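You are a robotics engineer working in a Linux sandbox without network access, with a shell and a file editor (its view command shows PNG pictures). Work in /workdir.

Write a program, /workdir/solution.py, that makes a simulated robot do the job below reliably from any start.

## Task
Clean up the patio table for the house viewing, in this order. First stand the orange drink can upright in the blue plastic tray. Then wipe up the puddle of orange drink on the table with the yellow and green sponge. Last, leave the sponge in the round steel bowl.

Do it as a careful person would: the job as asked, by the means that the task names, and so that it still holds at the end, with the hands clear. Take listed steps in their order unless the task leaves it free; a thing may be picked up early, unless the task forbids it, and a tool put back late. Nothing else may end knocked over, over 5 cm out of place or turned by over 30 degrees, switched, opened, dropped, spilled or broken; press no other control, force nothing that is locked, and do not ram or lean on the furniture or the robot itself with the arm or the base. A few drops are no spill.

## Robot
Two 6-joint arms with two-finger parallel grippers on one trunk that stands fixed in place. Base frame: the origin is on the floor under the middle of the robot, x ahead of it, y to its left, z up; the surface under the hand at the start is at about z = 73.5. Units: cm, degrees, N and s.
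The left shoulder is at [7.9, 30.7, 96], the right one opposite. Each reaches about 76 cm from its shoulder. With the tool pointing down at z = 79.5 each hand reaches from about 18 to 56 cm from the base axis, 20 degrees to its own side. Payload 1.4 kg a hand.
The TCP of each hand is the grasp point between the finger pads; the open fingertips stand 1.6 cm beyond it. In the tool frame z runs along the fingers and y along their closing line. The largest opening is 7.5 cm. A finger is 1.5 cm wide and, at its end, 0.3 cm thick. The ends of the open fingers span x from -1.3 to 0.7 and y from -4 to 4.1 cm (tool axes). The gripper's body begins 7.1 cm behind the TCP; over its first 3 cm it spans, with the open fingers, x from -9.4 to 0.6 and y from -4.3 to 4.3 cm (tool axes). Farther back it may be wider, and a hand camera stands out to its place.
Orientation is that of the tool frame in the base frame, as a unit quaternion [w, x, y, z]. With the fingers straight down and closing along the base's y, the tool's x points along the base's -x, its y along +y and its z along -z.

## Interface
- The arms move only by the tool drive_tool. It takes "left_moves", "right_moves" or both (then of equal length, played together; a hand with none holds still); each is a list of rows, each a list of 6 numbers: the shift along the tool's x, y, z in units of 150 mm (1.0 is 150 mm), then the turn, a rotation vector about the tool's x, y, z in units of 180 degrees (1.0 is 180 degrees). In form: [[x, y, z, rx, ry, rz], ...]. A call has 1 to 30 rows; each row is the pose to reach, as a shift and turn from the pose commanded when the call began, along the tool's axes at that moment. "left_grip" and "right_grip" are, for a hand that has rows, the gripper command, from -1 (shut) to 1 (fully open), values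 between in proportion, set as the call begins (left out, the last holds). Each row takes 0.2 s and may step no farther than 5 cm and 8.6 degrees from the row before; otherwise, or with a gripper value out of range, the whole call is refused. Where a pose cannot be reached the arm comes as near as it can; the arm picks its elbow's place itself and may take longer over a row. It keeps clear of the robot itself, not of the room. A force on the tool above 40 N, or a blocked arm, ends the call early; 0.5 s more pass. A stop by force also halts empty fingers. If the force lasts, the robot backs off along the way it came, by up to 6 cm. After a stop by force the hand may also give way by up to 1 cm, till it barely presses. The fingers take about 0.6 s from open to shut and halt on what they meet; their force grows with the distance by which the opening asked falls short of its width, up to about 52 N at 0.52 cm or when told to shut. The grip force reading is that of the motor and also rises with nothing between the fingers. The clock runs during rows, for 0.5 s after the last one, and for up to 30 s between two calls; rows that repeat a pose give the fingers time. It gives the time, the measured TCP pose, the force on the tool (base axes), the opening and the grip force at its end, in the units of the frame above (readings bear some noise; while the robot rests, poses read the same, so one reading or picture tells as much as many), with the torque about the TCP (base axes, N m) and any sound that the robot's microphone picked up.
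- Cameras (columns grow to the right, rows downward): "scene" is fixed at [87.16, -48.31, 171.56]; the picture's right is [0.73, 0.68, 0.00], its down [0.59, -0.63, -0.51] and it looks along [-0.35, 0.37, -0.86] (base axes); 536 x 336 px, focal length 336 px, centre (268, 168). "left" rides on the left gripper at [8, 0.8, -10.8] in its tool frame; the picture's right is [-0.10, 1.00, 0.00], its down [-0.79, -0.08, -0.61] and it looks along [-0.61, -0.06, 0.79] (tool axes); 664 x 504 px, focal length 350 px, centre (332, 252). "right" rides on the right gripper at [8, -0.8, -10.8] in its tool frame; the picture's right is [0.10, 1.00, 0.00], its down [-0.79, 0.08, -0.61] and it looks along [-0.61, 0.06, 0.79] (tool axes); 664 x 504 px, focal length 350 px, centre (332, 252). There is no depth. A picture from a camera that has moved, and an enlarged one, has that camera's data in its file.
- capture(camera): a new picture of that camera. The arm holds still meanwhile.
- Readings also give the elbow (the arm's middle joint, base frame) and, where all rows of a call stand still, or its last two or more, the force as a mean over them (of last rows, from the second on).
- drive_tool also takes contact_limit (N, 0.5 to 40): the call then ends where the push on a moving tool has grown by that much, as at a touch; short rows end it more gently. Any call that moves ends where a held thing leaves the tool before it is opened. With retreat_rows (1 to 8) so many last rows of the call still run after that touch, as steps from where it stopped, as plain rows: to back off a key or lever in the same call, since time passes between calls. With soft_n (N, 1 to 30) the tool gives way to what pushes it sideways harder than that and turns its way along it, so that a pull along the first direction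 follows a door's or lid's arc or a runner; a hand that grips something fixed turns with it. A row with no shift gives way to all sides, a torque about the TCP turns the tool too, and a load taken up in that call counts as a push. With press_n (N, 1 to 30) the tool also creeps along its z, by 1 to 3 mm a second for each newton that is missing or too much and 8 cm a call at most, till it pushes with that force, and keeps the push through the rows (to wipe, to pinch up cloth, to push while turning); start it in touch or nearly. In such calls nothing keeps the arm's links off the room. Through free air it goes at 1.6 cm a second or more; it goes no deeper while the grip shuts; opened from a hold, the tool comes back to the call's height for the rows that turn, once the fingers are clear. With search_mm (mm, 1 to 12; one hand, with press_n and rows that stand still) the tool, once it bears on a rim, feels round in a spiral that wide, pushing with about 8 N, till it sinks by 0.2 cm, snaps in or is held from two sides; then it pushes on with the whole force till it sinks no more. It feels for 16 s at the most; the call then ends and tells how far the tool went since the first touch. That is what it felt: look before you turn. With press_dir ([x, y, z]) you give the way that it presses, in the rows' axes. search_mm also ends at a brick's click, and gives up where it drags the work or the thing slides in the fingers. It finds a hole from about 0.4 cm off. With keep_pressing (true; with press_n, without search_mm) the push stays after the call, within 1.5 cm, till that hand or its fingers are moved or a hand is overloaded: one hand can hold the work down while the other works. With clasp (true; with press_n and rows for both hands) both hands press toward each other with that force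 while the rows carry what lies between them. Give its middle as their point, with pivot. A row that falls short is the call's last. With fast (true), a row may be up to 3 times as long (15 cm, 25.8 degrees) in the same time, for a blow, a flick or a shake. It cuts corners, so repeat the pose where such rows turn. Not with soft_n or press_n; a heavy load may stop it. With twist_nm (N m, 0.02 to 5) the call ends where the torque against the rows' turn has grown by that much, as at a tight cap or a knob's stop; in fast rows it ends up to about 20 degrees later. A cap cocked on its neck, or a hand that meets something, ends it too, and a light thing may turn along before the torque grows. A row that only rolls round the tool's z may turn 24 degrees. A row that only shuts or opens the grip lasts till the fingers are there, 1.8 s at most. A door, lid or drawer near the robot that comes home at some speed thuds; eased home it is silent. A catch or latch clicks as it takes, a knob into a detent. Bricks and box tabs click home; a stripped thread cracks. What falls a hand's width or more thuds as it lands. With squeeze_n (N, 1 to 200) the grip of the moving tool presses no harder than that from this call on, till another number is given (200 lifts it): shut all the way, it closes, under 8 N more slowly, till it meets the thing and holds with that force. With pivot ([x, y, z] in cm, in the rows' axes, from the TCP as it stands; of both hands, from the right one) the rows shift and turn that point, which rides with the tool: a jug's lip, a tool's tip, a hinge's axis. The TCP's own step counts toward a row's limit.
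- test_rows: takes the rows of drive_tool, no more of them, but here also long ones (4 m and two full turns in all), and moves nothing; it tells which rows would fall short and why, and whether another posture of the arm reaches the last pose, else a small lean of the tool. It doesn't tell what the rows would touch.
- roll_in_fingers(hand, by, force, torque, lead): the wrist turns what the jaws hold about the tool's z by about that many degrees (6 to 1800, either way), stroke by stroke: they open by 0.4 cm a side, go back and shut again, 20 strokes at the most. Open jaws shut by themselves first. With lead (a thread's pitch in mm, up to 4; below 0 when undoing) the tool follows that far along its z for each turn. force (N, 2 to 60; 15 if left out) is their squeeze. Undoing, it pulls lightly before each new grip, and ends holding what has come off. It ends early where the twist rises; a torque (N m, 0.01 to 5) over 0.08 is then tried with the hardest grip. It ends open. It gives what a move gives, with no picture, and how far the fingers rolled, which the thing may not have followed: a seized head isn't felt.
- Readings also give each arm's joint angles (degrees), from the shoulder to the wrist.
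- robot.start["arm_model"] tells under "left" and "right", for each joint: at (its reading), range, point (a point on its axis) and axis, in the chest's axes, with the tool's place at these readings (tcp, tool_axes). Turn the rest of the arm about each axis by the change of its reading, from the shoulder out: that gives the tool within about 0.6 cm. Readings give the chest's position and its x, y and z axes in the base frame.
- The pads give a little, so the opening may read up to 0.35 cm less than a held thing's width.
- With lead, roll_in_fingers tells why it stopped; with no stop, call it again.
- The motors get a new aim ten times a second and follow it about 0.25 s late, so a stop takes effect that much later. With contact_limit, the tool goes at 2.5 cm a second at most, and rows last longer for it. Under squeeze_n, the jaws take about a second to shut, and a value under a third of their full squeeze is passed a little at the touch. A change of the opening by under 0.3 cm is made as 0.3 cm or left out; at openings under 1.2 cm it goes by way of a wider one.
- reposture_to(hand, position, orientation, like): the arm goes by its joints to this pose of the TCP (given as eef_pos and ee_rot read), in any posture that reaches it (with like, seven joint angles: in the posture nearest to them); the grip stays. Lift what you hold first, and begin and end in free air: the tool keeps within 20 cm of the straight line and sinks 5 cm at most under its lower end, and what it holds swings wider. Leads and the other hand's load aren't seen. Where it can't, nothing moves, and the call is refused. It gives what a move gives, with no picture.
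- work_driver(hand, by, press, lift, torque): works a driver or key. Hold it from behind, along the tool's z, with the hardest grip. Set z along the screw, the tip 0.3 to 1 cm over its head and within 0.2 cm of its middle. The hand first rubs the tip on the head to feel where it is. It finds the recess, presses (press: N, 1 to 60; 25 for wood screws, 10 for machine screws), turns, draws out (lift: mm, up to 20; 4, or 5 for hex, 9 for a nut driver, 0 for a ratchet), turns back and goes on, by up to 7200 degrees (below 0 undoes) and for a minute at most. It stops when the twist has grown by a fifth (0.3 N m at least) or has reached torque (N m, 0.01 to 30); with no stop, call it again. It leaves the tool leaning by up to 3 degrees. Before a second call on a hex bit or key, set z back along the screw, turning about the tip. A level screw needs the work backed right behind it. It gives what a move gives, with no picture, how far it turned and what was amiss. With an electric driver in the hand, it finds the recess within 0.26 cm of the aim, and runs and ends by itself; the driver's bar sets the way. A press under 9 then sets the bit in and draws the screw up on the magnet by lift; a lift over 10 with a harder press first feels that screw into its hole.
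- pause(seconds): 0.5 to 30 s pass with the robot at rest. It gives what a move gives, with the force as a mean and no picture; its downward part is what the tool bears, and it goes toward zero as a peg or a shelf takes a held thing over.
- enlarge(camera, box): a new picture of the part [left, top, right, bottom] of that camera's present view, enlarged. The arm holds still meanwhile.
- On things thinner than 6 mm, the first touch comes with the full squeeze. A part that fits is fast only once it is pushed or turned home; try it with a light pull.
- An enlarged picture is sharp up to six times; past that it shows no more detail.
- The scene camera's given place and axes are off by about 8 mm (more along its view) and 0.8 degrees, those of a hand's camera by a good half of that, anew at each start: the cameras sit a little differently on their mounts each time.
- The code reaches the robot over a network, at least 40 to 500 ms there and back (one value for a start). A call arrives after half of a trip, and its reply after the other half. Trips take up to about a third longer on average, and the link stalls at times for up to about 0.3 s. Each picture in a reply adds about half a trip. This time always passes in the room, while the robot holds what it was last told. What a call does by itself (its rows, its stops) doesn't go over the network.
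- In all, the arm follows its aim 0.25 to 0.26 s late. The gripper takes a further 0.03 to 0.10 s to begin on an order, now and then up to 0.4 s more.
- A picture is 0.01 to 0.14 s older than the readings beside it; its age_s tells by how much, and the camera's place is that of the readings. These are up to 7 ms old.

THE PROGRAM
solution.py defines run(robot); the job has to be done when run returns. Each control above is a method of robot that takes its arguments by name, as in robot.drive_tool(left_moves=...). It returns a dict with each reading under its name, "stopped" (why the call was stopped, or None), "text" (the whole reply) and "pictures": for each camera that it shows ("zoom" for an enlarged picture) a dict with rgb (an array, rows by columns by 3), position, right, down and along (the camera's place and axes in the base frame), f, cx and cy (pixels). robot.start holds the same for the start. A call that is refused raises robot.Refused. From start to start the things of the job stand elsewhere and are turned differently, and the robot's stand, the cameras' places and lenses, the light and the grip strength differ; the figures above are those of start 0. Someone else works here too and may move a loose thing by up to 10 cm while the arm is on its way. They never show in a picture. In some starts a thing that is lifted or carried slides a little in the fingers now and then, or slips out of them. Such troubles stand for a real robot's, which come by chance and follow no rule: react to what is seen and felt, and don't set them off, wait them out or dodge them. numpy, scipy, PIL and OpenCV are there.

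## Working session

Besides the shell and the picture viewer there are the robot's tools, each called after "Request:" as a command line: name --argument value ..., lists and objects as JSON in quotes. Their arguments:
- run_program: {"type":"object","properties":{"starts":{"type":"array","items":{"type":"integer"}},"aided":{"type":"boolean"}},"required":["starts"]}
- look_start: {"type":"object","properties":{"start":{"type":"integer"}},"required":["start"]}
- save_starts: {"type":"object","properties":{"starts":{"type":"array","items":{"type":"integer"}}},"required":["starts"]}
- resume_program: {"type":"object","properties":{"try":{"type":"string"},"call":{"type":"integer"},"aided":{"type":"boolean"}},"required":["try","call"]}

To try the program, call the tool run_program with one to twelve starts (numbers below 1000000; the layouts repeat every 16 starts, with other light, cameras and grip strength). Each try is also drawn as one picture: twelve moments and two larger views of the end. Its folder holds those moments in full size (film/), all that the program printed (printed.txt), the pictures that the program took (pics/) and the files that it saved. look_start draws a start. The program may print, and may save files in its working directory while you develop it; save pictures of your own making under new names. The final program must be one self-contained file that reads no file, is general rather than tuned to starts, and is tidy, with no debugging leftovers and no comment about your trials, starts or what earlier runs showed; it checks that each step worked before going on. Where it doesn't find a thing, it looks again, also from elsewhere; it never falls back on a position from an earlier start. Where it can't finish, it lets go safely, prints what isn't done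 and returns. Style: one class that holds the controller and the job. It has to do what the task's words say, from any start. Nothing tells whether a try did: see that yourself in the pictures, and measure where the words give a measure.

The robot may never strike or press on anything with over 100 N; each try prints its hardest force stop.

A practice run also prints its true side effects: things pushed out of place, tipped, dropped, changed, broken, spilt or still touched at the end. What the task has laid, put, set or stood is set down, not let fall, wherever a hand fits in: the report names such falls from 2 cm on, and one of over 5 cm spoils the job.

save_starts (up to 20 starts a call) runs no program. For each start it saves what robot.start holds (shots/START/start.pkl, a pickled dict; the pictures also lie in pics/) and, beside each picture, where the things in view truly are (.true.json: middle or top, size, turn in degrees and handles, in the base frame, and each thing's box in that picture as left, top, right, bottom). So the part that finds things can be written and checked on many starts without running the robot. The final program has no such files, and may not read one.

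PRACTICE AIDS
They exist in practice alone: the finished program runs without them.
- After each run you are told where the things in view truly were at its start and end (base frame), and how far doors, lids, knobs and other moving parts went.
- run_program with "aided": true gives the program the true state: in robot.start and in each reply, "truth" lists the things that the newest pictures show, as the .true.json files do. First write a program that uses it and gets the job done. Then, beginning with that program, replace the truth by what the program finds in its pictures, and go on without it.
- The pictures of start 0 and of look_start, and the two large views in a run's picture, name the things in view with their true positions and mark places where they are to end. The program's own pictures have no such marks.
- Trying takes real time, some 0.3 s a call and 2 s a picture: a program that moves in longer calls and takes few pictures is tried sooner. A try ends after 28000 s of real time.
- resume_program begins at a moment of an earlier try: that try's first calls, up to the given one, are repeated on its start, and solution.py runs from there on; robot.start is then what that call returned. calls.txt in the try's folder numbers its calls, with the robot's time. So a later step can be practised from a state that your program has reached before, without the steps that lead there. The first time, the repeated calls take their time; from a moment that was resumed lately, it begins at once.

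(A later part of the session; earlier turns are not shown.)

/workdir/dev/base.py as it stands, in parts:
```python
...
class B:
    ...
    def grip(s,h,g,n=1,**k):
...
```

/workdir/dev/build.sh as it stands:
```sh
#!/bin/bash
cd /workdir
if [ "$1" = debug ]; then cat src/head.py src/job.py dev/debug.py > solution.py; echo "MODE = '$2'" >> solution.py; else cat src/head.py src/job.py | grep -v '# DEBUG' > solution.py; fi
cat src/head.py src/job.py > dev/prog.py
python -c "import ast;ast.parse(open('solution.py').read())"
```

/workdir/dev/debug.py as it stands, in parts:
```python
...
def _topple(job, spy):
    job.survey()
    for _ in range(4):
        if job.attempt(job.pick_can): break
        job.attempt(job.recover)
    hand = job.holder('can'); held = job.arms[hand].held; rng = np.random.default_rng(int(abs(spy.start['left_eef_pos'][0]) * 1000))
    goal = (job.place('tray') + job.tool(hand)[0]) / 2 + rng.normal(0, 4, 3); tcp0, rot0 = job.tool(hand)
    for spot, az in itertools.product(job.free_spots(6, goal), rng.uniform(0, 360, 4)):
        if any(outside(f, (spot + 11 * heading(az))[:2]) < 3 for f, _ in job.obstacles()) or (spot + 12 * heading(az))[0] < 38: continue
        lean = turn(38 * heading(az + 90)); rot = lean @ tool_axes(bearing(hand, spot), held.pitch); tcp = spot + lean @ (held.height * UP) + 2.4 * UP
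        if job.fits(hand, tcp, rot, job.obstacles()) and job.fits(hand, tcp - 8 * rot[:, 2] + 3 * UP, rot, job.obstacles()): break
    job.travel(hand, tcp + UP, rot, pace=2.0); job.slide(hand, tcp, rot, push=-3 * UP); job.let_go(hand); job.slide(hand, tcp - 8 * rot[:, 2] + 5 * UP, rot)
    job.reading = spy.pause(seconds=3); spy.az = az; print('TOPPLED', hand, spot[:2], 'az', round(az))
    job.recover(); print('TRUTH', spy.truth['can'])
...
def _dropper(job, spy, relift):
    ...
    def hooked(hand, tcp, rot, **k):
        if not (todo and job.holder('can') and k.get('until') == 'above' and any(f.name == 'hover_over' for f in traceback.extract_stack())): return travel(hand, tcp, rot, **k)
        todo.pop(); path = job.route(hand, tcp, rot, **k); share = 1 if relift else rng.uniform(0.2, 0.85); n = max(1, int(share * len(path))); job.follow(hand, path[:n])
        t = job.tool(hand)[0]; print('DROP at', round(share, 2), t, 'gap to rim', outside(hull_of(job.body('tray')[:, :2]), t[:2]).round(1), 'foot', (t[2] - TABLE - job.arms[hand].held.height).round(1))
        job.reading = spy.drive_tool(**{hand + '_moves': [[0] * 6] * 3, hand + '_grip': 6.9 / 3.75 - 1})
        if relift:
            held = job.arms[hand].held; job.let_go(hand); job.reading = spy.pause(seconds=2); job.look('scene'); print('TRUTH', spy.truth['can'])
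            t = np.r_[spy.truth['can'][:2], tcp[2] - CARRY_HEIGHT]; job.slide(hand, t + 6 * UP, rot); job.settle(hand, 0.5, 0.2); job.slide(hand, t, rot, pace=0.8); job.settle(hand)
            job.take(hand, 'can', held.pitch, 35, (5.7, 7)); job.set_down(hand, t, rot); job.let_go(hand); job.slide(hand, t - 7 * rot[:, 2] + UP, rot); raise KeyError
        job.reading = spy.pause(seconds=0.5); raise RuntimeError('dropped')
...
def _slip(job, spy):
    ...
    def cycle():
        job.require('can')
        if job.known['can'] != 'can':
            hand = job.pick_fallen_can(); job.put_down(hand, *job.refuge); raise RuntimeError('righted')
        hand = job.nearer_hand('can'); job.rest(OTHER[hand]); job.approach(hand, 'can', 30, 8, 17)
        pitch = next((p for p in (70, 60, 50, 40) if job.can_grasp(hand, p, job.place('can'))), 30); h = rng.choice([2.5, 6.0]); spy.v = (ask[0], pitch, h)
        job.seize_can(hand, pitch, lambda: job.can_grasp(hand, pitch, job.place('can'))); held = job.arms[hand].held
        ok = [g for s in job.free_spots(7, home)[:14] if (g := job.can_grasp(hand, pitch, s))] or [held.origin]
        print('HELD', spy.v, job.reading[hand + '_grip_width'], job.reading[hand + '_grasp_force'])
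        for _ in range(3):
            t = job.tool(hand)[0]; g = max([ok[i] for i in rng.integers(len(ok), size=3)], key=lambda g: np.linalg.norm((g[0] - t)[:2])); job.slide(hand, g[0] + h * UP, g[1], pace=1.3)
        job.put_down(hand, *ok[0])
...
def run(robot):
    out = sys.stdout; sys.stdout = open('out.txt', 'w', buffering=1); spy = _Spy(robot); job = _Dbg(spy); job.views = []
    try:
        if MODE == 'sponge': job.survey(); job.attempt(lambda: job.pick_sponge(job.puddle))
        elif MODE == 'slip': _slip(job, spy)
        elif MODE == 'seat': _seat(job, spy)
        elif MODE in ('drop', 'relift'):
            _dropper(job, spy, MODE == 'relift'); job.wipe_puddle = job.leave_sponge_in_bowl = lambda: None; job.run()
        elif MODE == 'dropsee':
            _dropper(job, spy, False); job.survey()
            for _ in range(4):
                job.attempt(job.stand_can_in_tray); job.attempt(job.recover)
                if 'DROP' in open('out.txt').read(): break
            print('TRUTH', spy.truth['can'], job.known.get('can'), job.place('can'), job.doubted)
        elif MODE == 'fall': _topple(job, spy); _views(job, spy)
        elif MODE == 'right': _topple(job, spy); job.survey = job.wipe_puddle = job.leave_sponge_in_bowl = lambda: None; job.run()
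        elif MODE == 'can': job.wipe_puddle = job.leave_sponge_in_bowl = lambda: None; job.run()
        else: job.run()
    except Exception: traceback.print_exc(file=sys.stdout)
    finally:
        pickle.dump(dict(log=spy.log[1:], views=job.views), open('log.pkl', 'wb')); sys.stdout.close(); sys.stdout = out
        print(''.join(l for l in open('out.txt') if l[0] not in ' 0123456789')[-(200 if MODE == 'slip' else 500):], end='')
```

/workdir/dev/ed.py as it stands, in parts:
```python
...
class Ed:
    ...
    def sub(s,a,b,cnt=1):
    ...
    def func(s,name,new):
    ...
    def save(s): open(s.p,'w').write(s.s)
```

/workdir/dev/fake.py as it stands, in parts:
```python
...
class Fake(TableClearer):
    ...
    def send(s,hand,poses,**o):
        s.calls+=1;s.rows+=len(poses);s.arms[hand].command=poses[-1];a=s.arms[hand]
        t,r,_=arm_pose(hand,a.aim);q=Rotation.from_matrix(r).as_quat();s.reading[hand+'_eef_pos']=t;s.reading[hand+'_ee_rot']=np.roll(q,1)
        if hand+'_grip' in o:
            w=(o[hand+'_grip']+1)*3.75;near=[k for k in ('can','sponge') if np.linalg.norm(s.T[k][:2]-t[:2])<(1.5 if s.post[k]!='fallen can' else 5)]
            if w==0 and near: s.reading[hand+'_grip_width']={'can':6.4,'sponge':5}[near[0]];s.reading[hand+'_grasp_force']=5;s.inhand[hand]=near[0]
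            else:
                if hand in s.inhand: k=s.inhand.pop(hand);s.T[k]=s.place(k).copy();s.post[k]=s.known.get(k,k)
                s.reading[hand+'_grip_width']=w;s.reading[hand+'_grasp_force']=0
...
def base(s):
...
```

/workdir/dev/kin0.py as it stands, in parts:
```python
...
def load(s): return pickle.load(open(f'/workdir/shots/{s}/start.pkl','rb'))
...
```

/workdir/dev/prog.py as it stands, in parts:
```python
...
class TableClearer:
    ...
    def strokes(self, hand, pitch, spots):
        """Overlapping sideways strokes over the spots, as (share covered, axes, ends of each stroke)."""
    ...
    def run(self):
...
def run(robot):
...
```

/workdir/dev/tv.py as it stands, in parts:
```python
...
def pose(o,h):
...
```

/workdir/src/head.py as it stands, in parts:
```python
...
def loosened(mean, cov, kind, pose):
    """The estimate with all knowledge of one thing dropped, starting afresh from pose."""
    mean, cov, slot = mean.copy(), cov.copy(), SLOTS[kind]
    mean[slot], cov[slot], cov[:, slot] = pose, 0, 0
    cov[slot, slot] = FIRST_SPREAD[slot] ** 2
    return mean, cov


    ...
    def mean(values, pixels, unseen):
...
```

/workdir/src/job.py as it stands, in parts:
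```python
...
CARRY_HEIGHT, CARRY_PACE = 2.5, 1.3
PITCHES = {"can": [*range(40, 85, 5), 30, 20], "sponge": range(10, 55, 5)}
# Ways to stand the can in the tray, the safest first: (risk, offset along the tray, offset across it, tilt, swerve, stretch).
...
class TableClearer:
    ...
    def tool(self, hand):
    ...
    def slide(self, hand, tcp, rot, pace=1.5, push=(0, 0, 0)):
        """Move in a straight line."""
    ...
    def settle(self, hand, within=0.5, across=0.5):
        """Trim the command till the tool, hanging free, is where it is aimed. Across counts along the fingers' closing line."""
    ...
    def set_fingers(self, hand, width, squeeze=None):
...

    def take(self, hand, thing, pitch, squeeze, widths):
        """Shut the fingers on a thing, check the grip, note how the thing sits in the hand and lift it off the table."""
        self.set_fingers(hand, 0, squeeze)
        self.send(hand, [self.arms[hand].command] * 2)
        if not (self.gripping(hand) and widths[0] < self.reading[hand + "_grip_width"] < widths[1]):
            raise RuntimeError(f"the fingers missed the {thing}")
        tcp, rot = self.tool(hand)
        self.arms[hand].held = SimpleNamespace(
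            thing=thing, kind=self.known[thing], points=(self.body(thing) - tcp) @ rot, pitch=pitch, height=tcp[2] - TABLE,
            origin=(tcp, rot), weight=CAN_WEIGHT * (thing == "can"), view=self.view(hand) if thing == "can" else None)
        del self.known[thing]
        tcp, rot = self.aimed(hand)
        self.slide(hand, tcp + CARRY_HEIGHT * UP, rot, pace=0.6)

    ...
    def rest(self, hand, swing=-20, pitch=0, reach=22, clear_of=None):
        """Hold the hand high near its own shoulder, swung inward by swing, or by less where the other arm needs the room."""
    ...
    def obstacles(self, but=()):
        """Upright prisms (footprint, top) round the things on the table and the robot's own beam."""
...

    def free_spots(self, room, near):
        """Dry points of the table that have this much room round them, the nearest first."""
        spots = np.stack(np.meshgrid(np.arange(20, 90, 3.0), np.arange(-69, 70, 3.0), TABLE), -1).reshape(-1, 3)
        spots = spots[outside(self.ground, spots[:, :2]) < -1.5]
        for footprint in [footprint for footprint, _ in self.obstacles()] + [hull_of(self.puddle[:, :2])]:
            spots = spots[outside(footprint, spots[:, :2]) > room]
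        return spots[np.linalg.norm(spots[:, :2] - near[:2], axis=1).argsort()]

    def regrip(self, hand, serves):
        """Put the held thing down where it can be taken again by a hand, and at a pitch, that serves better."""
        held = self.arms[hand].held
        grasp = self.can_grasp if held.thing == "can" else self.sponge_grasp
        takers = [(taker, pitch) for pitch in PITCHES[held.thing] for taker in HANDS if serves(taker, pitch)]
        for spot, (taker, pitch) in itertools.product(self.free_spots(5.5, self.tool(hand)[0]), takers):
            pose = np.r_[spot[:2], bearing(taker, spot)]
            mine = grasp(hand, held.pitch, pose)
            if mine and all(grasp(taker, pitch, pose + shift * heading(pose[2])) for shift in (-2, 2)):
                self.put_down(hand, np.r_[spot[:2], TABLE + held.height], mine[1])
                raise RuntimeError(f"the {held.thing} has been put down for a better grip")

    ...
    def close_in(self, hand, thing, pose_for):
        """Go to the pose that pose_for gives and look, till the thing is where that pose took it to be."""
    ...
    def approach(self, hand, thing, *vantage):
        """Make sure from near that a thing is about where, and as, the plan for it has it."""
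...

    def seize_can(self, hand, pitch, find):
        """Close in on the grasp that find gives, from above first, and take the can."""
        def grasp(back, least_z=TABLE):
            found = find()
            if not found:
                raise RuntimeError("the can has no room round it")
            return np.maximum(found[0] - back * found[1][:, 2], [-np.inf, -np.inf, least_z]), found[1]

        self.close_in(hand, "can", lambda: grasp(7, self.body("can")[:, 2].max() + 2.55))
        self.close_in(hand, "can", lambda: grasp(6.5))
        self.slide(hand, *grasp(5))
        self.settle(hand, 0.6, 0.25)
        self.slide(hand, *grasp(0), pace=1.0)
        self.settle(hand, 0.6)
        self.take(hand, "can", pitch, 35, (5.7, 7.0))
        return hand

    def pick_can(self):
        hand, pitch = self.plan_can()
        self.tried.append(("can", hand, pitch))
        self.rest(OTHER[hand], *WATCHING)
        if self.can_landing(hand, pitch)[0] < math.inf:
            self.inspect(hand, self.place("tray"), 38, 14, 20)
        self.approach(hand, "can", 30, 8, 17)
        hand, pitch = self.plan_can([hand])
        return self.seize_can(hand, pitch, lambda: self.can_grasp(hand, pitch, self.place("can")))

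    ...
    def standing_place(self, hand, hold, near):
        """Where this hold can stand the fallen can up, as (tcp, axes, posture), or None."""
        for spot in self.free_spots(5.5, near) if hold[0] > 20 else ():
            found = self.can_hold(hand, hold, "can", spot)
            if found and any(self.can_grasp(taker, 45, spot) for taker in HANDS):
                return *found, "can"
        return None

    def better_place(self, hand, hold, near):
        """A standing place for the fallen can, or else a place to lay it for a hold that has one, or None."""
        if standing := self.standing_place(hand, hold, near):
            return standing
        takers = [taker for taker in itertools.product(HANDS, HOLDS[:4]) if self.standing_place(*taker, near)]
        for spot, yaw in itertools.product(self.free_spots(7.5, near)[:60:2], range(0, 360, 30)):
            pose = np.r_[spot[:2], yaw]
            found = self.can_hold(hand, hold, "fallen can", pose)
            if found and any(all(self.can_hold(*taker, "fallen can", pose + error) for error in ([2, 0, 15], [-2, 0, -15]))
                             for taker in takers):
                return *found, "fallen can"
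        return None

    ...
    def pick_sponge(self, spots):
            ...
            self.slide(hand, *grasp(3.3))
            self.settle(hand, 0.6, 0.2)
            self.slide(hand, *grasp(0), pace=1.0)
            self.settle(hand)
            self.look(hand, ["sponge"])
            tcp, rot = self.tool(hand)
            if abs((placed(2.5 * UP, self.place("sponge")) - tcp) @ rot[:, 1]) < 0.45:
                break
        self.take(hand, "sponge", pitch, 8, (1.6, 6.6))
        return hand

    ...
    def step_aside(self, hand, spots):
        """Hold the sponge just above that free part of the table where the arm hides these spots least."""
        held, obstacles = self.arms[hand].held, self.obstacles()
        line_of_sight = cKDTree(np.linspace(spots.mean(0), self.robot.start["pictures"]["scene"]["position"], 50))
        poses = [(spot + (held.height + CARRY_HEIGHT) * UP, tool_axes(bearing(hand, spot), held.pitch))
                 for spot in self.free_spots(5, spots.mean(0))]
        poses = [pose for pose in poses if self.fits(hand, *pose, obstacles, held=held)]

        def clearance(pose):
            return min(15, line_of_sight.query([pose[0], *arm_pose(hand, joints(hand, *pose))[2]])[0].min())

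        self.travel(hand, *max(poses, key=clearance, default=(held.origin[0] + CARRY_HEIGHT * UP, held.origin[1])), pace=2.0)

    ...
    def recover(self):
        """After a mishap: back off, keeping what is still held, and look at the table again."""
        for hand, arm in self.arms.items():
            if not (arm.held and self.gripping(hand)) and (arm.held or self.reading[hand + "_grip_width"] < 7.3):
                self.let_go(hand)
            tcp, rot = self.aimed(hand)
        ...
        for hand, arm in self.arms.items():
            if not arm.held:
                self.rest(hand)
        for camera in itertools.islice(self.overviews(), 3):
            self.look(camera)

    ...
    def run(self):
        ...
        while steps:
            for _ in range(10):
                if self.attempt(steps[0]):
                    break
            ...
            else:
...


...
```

```bash
cd /workdir/dev; cat > e_.py <<'EOF'
from ed import Ed
e=Ed('../src/job.py')
e.func('seize_can','''
    def seize_can(self, hand, pitch, find):
        """Close in on the grasp that find gives, and take the can."""
        def grasp(back):
            found = find()
            if not found:
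                raise RuntimeError("the can has no room round it")
            return found[0] - back * found[1][:, 2], found[1]

        self.close_in(hand, "can", lambda: grasp(6.5))
        self.slide(hand, *grasp(5))
        self.settle(hand, 0.6, 0.25)
        self.slide(hand, *grasp(0), pace=1.0)
        self.settle(hand, 0.6)
        self.take(hand, "can", pitch)
        return hand
''')
e.sub('''        self.approach(hand, "can", 30, 8, 17)
''','''        self.approach(hand, "can", 30, 8, 17)
        self.approach(hand, "can", 35, 5.5, 14)
''')
e.sub('''    def take(self, hand, thing, pitch, squeeze, widths):''','''    def take(self, hand, thing, pitch):''')
e.sub('''        self.set_fingers(hand, 0, squeeze)
''','''        opening, squeeze, widths = GRIPS[thing]
        self.set_fingers(hand, opening, squeeze)
''')
e.sub('''self.take(hand, "sponge", pitch, 8, (1.6, 6.6))''','''self.take(hand, "sponge", pitch)''')
e.sub('''PITCHES = {''','''# The opening asked for, the squeeze, and the widths that tell of a good grip. The fingers never shut on the can's neck.
GRIPS = {"can": (5.6, 35, (5.9, 7.0)), "sponge": (0, 8, (1.6, 6.6))}
PITCHES = {''')
e.sub('''    def free_spots(self, room, near):
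        """Dry points of the table that have this much room round them, the nearest first."""''','''    def free_spots(self, thing, room, near):
        """Dry points of the table that have this much room round them for a thing, the nearest first."""''')
e.sub('''in self.obstacles()] + [hull_of''','''in self.obstacles(but=[thing])] + [hull_of''')
e.sub('self.free_spots(5.5, self.tool(hand)[0])','self.free_spots(held.thing, 5.5, self.tool(hand)[0])')
e.sub('self.free_spots(5.5, near)','self.free_spots("can", 5.5, near)')
e.sub('self.free_spots(7.5, near)','self.free_spots("can", 7.5, near)')
e.sub('self.free_spots(5, spots','self.free_spots("sponge", 5, spots')
e.sub('''            if not arm.held:
                self.rest(hand)
        for camera in itertools''','''            if not arm.held:
                self.rest(hand)
                self.state, self.cov = loosened(self.state, self.cov, hand, 0)
        for camera in itertools''')
e.sub('''"""After a mishap: back off, keeping what is still held, and look at the table again."""''','''"""After a mishap: back off, keeping what is still held, and find the things and the free hands' errors anew."""''')
e.sub('for _ in range(10):\n                if self.attempt','for _ in range(14):\n                if self.attempt')
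e.save()
e=Ed('../src/head.py')
e.sub('''"""The estimate with all knowledge of one thing dropped, starting afresh from pose."""''','''"""The estimate with all knowledge of one thing or camera dropped, starting afresh from pose."""''')
e.save()
p='debug.py';s=open(p).read()
s=s.replace("job.free_spots(6, goal)","job.free_spots('can', 6, goal)").replace("job.free_spots(7, home)","job.free_spots('can', 7, home)").replace("held.pitch, 35, (5.7, 7))","held.pitch)")
open(p,'w').write(s)
p='fake.py';s=open(p).read()
s=s.replace("if w==0 and near:","if (w==0 or abs(w-5.6)<.01) and near:")
open(p,'w').write(s)
EOF
python e_.py; ./build.sh debug; OMP_NUM_THREADS=1 timeout 560 python fmc.py 8;  OMP_NUM_THREADS=1 timeout 300 python fake.py 3 move
```

```text
table Counter({(True, 'U'): 53, (True, 'LU'): 23, (False, ''): 16, (True, 'LLLU'): 4})
tray Counter({(False, ''): 27, (True, 'LU'): 3, (True, 'U'): 2})
fails 0.1:r63g0 1.3:r60g6 1.6:r58g8 1.7:r62g1 5.7:r48g1 6.1:r58g0 8.3:r57g3 10.3:r57g1 11.1:r51g12 12.5:r59g2 14.1:r64g5 14.2:r69g1 14.3:r67g3 14.5:r64g3 14.6:r60g6 15.1:r34g0
[]
time [ 1.3  2.7 19.6]
0.2 can[68,12,54] tra[80,-25,-132] spo[47,-22,99] bow[36,-10,-129] pud[56, -16] 4s the can has been put down for a better grip
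5.0 can[45,21,-178] tra[66,34,5] spo[72,-4,157] bow[56,-10,-133] pud[60, 12] 8s the sponge cannot be reached | Not done: wipe puddle, leave sponge in bowl.
7.0 can[31,25,-32] tra[58,56,61] spo[75,33,155] bow[48,5,54] pud[52, 27] 2s body pick_can/seize_can/close_in/travel
15.0 can[35,27,138] tra[54,50,58] spo[71,6,46] bow[46,2,-42] pud[52, 19] 3s Not done: some of the puddle is left.
15.1 can[34,39,157] tra[54,50,58] spo[76,20,59] bow[46,2,-42] pud[52, 19] 3s Not done: some of the puddle is left.
15.2 can[33,30,135] tra[54,50,58] spo[66,14,51] bow[46,2,-42] pud[52, 19] 3s Not done: some of the puddle is left.
48 runs 4 failed
```

```bash
cd /workdir/dev; cat > t_.py <<'EOF'
from fake import *
L,P=base(15);print(L,len(P)/16,P.min(0),P.max(0))
j=Fake(L,P,{},None);ow=j.wipe
def w(h,sp):
    st=j.strokes(h,j.arms[h].held.pitch,sp);r=ow(h,sp);print(h,j.arms[h].held.pitch,len(sp),round(st[0],3),len(st[2]),'left',len(j.wetleft),j.wetleft.mean(0) if len(j.wetleft) else '');return r
j.wipe=w;j.run()
print(np.linalg.norm(P[:,:2]-L['bowl'][:2],axis=1).min())
EOF
OMP_NUM_THREADS=1 python t_.py; cd ..; for r in runs/02[0-9]_start{15,31,47,63,79,95,111,127,143}; do [ -f $r/out.txt ] && { echo $r; grep -E 'PUD|WET|plan_sponge' $r/out.txt | tail -4 | cut -c1-150; }; done
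```

```text
{'can': array([ 37.7,  35. , 144. ]), 'tray': array([53.8, 49.6, 58. ]), 'sponge': array([72.3, 12.7, 47.3]), 'bowl': array([ 46. ,   2.5, -42. ])} 102.0 [45.8 13.8 73.5] [57.5 24.8 73.5]
left 10 1632 0.987 3 left 2 [49.6 14.1 73.5]
left 10 2 0 0 left 2 [49.6 14.1 73.5]
Not done: some of the puddle is left.
12.026013470805694
runs/028_start15
      WET [(80.8, array([53.2, 20.2]))]
      PUD 97
      WET [(0.4, array([ 79.5, -41.9])), (5.3, array([ 75.9, -38.1])), (5.9, array([ 83.7, -39.4])), (0.4, array([ 87.6, -40.2])), (0.4, array([ 74.2,
      PUD 97
runs/021_start95
   PLAN plan_sponge ('left', 10) 0.2s
   PLAN plan_sponge ('left', 10) 0.1s
      WET []
      WET []
runs/022_start111
   PLAN plan_sponge ('left', 10) 0.2s
   PLAN plan_sponge ('left', 10) 0.0s
      WET []
      WET []
runs/029_start143
   PLAN plan_sponge ('left', 10) 0.2s
   PLAN plan_sponge ('left', 10) 0.0s
      WET []
      WET []
```

```bash
cd /workdir/dev; cat > t_.py <<'EOF'
import pickle,glob,numpy as np,re
N={'drink can':'can','blue plastic tray':'tray','sponge':'sponge','dog bowl':'bowl'}
for f in sorted(glob.glob('../runs/0[123]*/log.pkl')):
    try: L=pickle.load(open(f,'rb'))['log']
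    except Exception: continue
    last={};out=[];tcps=None
    for i,(name,k,o) in enumerate(L):
        if 'left_eef_pos' in o: tcps=np.array([o['left_eef_pos'],o['right_eef_pos']]);ws=[o['left_grip_width'],o['right_grip_width']];T=o['t']
        for t in o.get('truth',[]):
            n=N.get(t['name'])
            if not n: continue
            c=np.array(t['centre'])
            if n in last and np.linalg.norm(c-last[n])>1.5 and min(ws)>7.3 and abs(c[2]-last[n][2])<.15 and not closed.get(n): out.append(f'{n}@{i+1}/t{T:.0f}:{np.linalg.norm(c-last[n]):.1f}d{np.linalg.norm(tcps-last[n],axis=1).min():.0f}')
            last[n]=c
        if i==0: closed={}
        if tcps is not None and min(ws)<7.3:
            for n in last:
                if np.linalg.norm((tcps[int(np.argmin(ws))]-last[n])[:2])<16: closed[n]=1
    if out: print(f[8:-8],*out[:5])
EOF
python t_.py
```

```text
015_start11 can@11/t20:6.5d13
015_start2 can@13/t26:6.2d7
017_start39 can@15/t34:5.5d14
021_start84 can@13/t30:6.8d14
021_start93 can@13/t28:7.1d14
021_start95 can@13/t26:6.3d13
022_start101 tray@18/t40:5.2d24
022_start103 can@14/t33:4.7d8
022_start104 can@14/t36:5.0d9
022_start106 can@15/t36:9.2d8
023_start17 can@14/t33:5.5d9
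024_start103 can@12/t30:8.2d14
024_start106 can@12/t31:8.1d14
024_start122 can@12/t27:9.9d14
026_start0 can@14/t31:8.5d10
026_start2 can@14/t32:8.6d9
026_start7 can@14/t31:5.9d9
029_start103 can@12/t29:5.7d14
029_start128 can@14/t32:6.1d10
029_start130 can@14/t30:8.0d9
029_start135 can@12/t27:7.8d14
029_start138 can@13/t27:9.6d14
030_start11 can@12/t26:5.5d13
031_start8 can@13/t28:9.9d11
```

```bash
cd /workdir/dev; sed -i 's/self.approach(hand, "can", 35, 5.5, 14)/self.approach(hand, "can", 35, 4.5, 14)/' ../src/job.py
sed -i "s/\[-(200 if MODE == 'slip' else 500):\]/.replace('stand can in tray: ', '').replace('; the commanded pose is now the measured one', '')[-400:]/" debug.py; ./build.sh debug can
```

```text
(no output)
```

Request:
run_program --starts '[0,3,8,12,103,133,142,122,106,128]' --aided true

```text
start 0: the program ran to its end; ended at 76 s after 39 calls; force stops 0; side effects: sponge was laid on the spill, not wiped over it; picture: runs/032_start0/film.png
truly, at the start (base frame, cm): drink can middle [62.2, 8.8, 79.3], turned 50.0 degrees; blue plastic tray middle [80.5, -25.0, 76.2], turned -132.0 degrees; sponge middle [47.9, -29.6, 75.1]; dog bowl middle [35.6, -10.4, 76.2], turned -129.0 degrees
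truly, at the end (base frame, cm): drink can middle [77.5, -26.3, 79.6], turned 18.0 degrees; blue plastic tray middle [80.5, -25.0, 76.2], turned -132.0 degrees; sponge middle [47.9, -29.6, 75.1]; dog bowl middle [35.6, -10.4, 76.2], turned -129.0 degrees
truly, parts that move: drink can ring pull turns from 0 (shut) to 100 (open) degrees: -0 at the start, -0 to -0 on the way, -0 at the end

start 3: the program ran to its end; ended at 127 s after 71 calls; force stops 0; side effects: sponge was laid on the spill, not wiped over it; picture: runs/032_start3/film.png
truly, at the start (base frame, cm): drink can middle [51.2, 0.8, 79.3], turned 4.0 degrees; blue plastic tray middle [82.6, -24.2, 76.2], turned -40.0 degrees; sponge middle [55.6, -36.8, 75.1]; dog bowl middle [36.1, -11.7, 76.2], turned 54.0 degrees; drink can ring pull middle [51.2, 1.4, 84.9], turned to -0.0 degrees (shut 0.0, open 100.0)
truly, at the end (base frame, cm): drink can middle [79.4, -22.1, 79.6], turned -74.0 degrees; blue plastic tray middle [82.6, -24.2, 76.2], turned -40.0 degrees; sponge middle [55.6, -36.8, 75.1]; dog bowl middle [36.1, -11.7, 76.2], turned 54.0 degrees
truly, parts that move: drink can ring pull turns from 0 (shut) to 100 (open) degrees: -0 at the start, -0 to -0 on the way, -0 at the end
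the right arm stopped: stopped in row 11 (right hand): the held thing left the tool

start 8: the program ran to its end; ended at 79 s after 40 calls; force stops 0; side effects: sponge was laid on the spill, not wiped over it; picture: runs/032_start8/film.png
truly, at the start (base frame, cm): drink can middle [49.5, 12.1, 79.3], turned -89.0 degrees; blue plastic tray middle [75.7, 8.2, 76.2], turned 143.0 degrees; sponge middle [68.0, -31.7, 75.1]; dog bowl middle [41.4, -26.8, 76.2], turned 177.0 degrees; drink can ring pull middle [50.1, 12.1, 84.9], turned to -0.0 degrees (shut 0.0, open 100.0)
truly, at the end (base frame, cm): drink can middle [73.4, 8.9, 79.6], turned -84.0 degrees; blue plastic tray middle [75.7, 8.2, 76.2], turned 143.0 degrees; sponge middle [68.0, -31.7, 75.1]; dog bowl middle [41.4, -26.8, 76.2], turned 177.0 degrees
truly, parts that move: drink can ring pull turns from 0 (shut) to 100 (open) degrees: -0 at the start, -0 to -0 on the way, -0 at the end

start 12: the program ran to its end; ended at 105 s after 54 calls; force stops 0; side effects: sponge was laid on the spill, not wiped over it; picture: runs/032_start12/film.png
truly, at the start (base frame, cm): drink can middle [51.1, 17.1, 79.3], turned -82.0 degrees; blue plastic tray middle [75.1, 15.1, 76.2], turned -10.0 degrees; sponge middle [53.5, -21.6, 75.1]; dog bowl middle [37.0, -26.0, 76.2], turned 180.0 degrees
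truly, at the end (base frame, cm): drink can middle [72.7, 15.7, 79.6], turned -64.0 degrees; blue plastic tray middle [75.1, 15.1, 76.2], turned -10.0 degrees; sponge middle [53.5, -21.6, 75.1]; dog bowl middle [37.0, -26.0, 76.2], turned 180.0 degrees
truly, parts that move: drink can ring pull turns from 0 (shut) to 100 (open) degrees: -0 at the start, -0 to -0 on the way, -0 at the end
the can has been moved

start 103: the program ran to its end; ended at 82 s after 41 calls; force stops 0; side effects: sponge was laid on the spill, not wiped over it; picture: runs/032_start103/film.png
truly, at the start (base frame, cm): drink can middle [37.3, 31.5, 79.3], turned -43.0 degrees; blue plastic tray middle [57.6, 55.5, 76.2], turned 61.0 degrees; sponge middle [74.4, 26.6, 75.1]; dog bowl middle [47.9, 5.2, 76.2], turned 54.0 degrees; drink can ring pull middle [37.7, 31.9, 84.9], turned to -0.0 degrees (shut 0.0, open 100.0)
truly, at the end (base frame, cm): drink can middle [57.3, 55.8, 79.6], turned -19.0 degrees; blue plastic tray middle [57.6, 55.5, 76.2], turned 61.0 degrees; sponge middle [74.4, 26.6, 75.1]; dog bowl middle [47.9, 5.2, 76.2], turned 54.0 degrees; drink can ring pull middle [57.4, 56.3, 85.3], turned to -0.0 degrees (shut 0.0, open 100.0)
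truly, parts that move: drink can ring pull turns from 0 (shut) to 100 (open) degrees: -0 at the start, -0 to -0 on the way, -0 at the end

start 133: the program ran to its end; ended at 75 s after 40 calls; force stops 0; side effects: sponge was laid on the spill, not wiped over it; picture: runs/032_start133/film.png
truly, at the start (base frame, cm): drink can middle [42.3, 29.8, 79.3], turned -179.0 degrees; blue plastic tray middle [65.8, 34.2, 76.2], turned 5.0 degrees; sponge middle [67.7, 1.9, 75.1]; dog bowl middle [56.5, -10.1, 76.2], turned -133.0 degrees; drink can ring pull middle [42.4, 29.2, 84.9], turned to -0.0 degrees (shut 0.0, open 100.0)
truly, at the end (base frame, cm): drink can middle [65.1, 34.1, 79.6], turned -174.0 degrees; blue plastic tray middle [65.8, 34.2, 76.2], turned 5.0 degrees; sponge middle [67.7, 1.9, 75.1]; dog bowl middle [56.5, -10.1, 76.2], turned -133.0 degrees; drink can ring pull middle [65.2, 33.5, 85.3], turned to -0.0 degrees (shut 0.0, open 100.0)
truly, parts that move: drink can ring pull turns from 0 (shut) to 100 (open) degrees: -0 at the start, -0 to -0 on the way, -0 at the end

start 142: the program ran to its end; ended at 73 s after 39 calls; force stops 0; side effects: sponge was laid on the spill, not wiped over it; picture: runs/032_start142/film.png
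truly, at the start (base frame, cm): drink can middle [60.7, 3.3, 79.3], turned 85.0 degrees; blue plastic tray middle [82.4, -16.2, 76.2], turned 97.0 degrees; sponge middle [75.6, -38.6, 75.1]; dog bowl middle [41.7, -33.8, 76.2], turned 90.0 degrees; drink can ring pull middle [60.1, 3.3, 84.9], turned to -0.0 degrees (shut 0.0, open 100.0)
truly, at the end (base frame, cm): drink can middle [80.8, -15.5, 79.6], turned 64.0 degrees; blue plastic tray middle [82.4, -16.2, 76.2], turned 97.0 degrees; sponge middle [75.6, -38.6, 75.1]; dog bowl middle [41.7, -33.8, 76.2], turned 90.0 degrees
truly, parts that move: drink can ring pull turns from 0 (shut) to 100 (open) degrees: -0 at the start, -0 to -0 on the way, -0 at the end

start 122: the program ran to its end; ended at 79 s after 43 calls; force stops 0; side effects: sponge was laid on the spill, not wiped over it; picture: runs/032_start122/film.png
truly, at the start (base frame, cm): drink can middle [49.9, 5.7, 79.3], turned 151.0 degrees; blue plastic tray middle [75.7, -7.3, 76.2], turned 144.0 degrees; sponge middle [68.1, -31.1, 75.1]; dog bowl middle [38.2, -31.2, 76.2], turned 77.0 degrees; drink can ring pull middle [49.6, 5.2, 84.9], turned to -0.0 degrees (shut 0.0, open 100.0)
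truly, at the end (base frame, cm): drink can middle [73.9, -5.5, 79.6], turned 131.0 degrees; blue plastic tray middle [75.7, -7.3, 76.2], turned 144.0 degrees; sponge middle [68.1, -31.1, 75.1]; dog bowl middle [38.2, -31.2, 76.2], turned 77.0 degrees
truly, parts that move: drink can ring pull turns from 0 (shut) to 100 (open) degrees: -0 at the start, -0 to -0 on the way, -0 at the end

start 106: the program ran to its end; ended at 90 s after 42 calls; force stops 0; side effects: sponge was laid on the spill, not wiped over it; picture: runs/032_start106/film.png
truly, at the start (base frame, cm): drink can middle [49.9, 5.7, 79.3], turned 151.0 degrees; blue plastic tray middle [75.7, -7.3, 76.2], turned 144.0 degrees; sponge middle [68.1, -31.1, 75.1]; dog bowl middle [38.2, -31.2, 76.2], turned 77.0 degrees; drink can ring pull middle [49.6, 5.2, 84.9], turned to -0.0 degrees (shut 0.0, open 100.0)
truly, at the end (base frame, cm): drink can middle [73.1, -6.4, 79.6], turned 129.0 degrees; blue plastic tray middle [75.7, -7.3, 76.2], turned 144.0 degrees; sponge middle [68.1, -31.1, 75.1]; dog bowl middle [38.2, -31.2, 76.2], turned 77.0 degrees
truly, parts that move: drink can ring pull turns from 0 (shut) to 100 (open) degrees: -0 at the start, -0 to -0 on the way, -0 at the end

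start 128: the program ran to its end; ended at 74 s after 39 calls; force stops 0; side effects: sponge was laid on the spill, not wiped over it; picture: runs/032_start128/film.png
truly, at the start (base frame, cm): drink can middle [62.2, 8.8, 79.3], turned 50.0 degrees; blue plastic tray middle [80.5, -25.0, 76.2], turned -132.0 degrees; sponge middle [47.9, -29.6, 75.1]; dog bowl middle [35.6, -10.4, 76.2], turned -129.0 degrees
truly, at the end (base frame, cm): drink can middle [77.5, -26.3, 79.6], turned 18.0 degrees; blue plastic tray middle [80.5, -25.0, 76.2], turned -132.0 degrees; sponge middle [47.9, -29.6, 75.1]; dog bowl middle [35.6, -10.4, 76.2], turned -129.0 degrees
truly, parts that move: drink can ring pull turns from 0 (shut) to 100 (open) degrees: -0 at the start, -0 to -0 on the way, -0 at the end
```

```bash
cd /workdir; ls; ls runs | tail -20; cat dev/build.sh; wc -l src/*.py
```

```text
dev
pics
runs
shots
solution.py
src
start0
030_start12
030_start3
030_start6
030_start7
030_start8
030_start9
031_start0
031_start12
031_start3
031_start8
032_start0
032_start103
032_start106
032_start12
032_start122
032_start128
032_start133
032_start142
032_start3
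032_start8
#!/bin/bash
cd /workdir
if [ "$1" = debug ]; then cat src/head.py src/job.py dev/debug.py > solution.py; echo "MODE = '$2'" >> solution.py; else cat src/head.py src/job.py | grep -v '# DEBUG' > solution.py; fi
cat src/head.py src/job.py > dev/prog.py
python -c "import ast;ast.parse(open('solution.py').read())"
   620 src/head.py
   936 src/job.py
    45 src/kin.py
   361 src/vision.py
  1962 total
```

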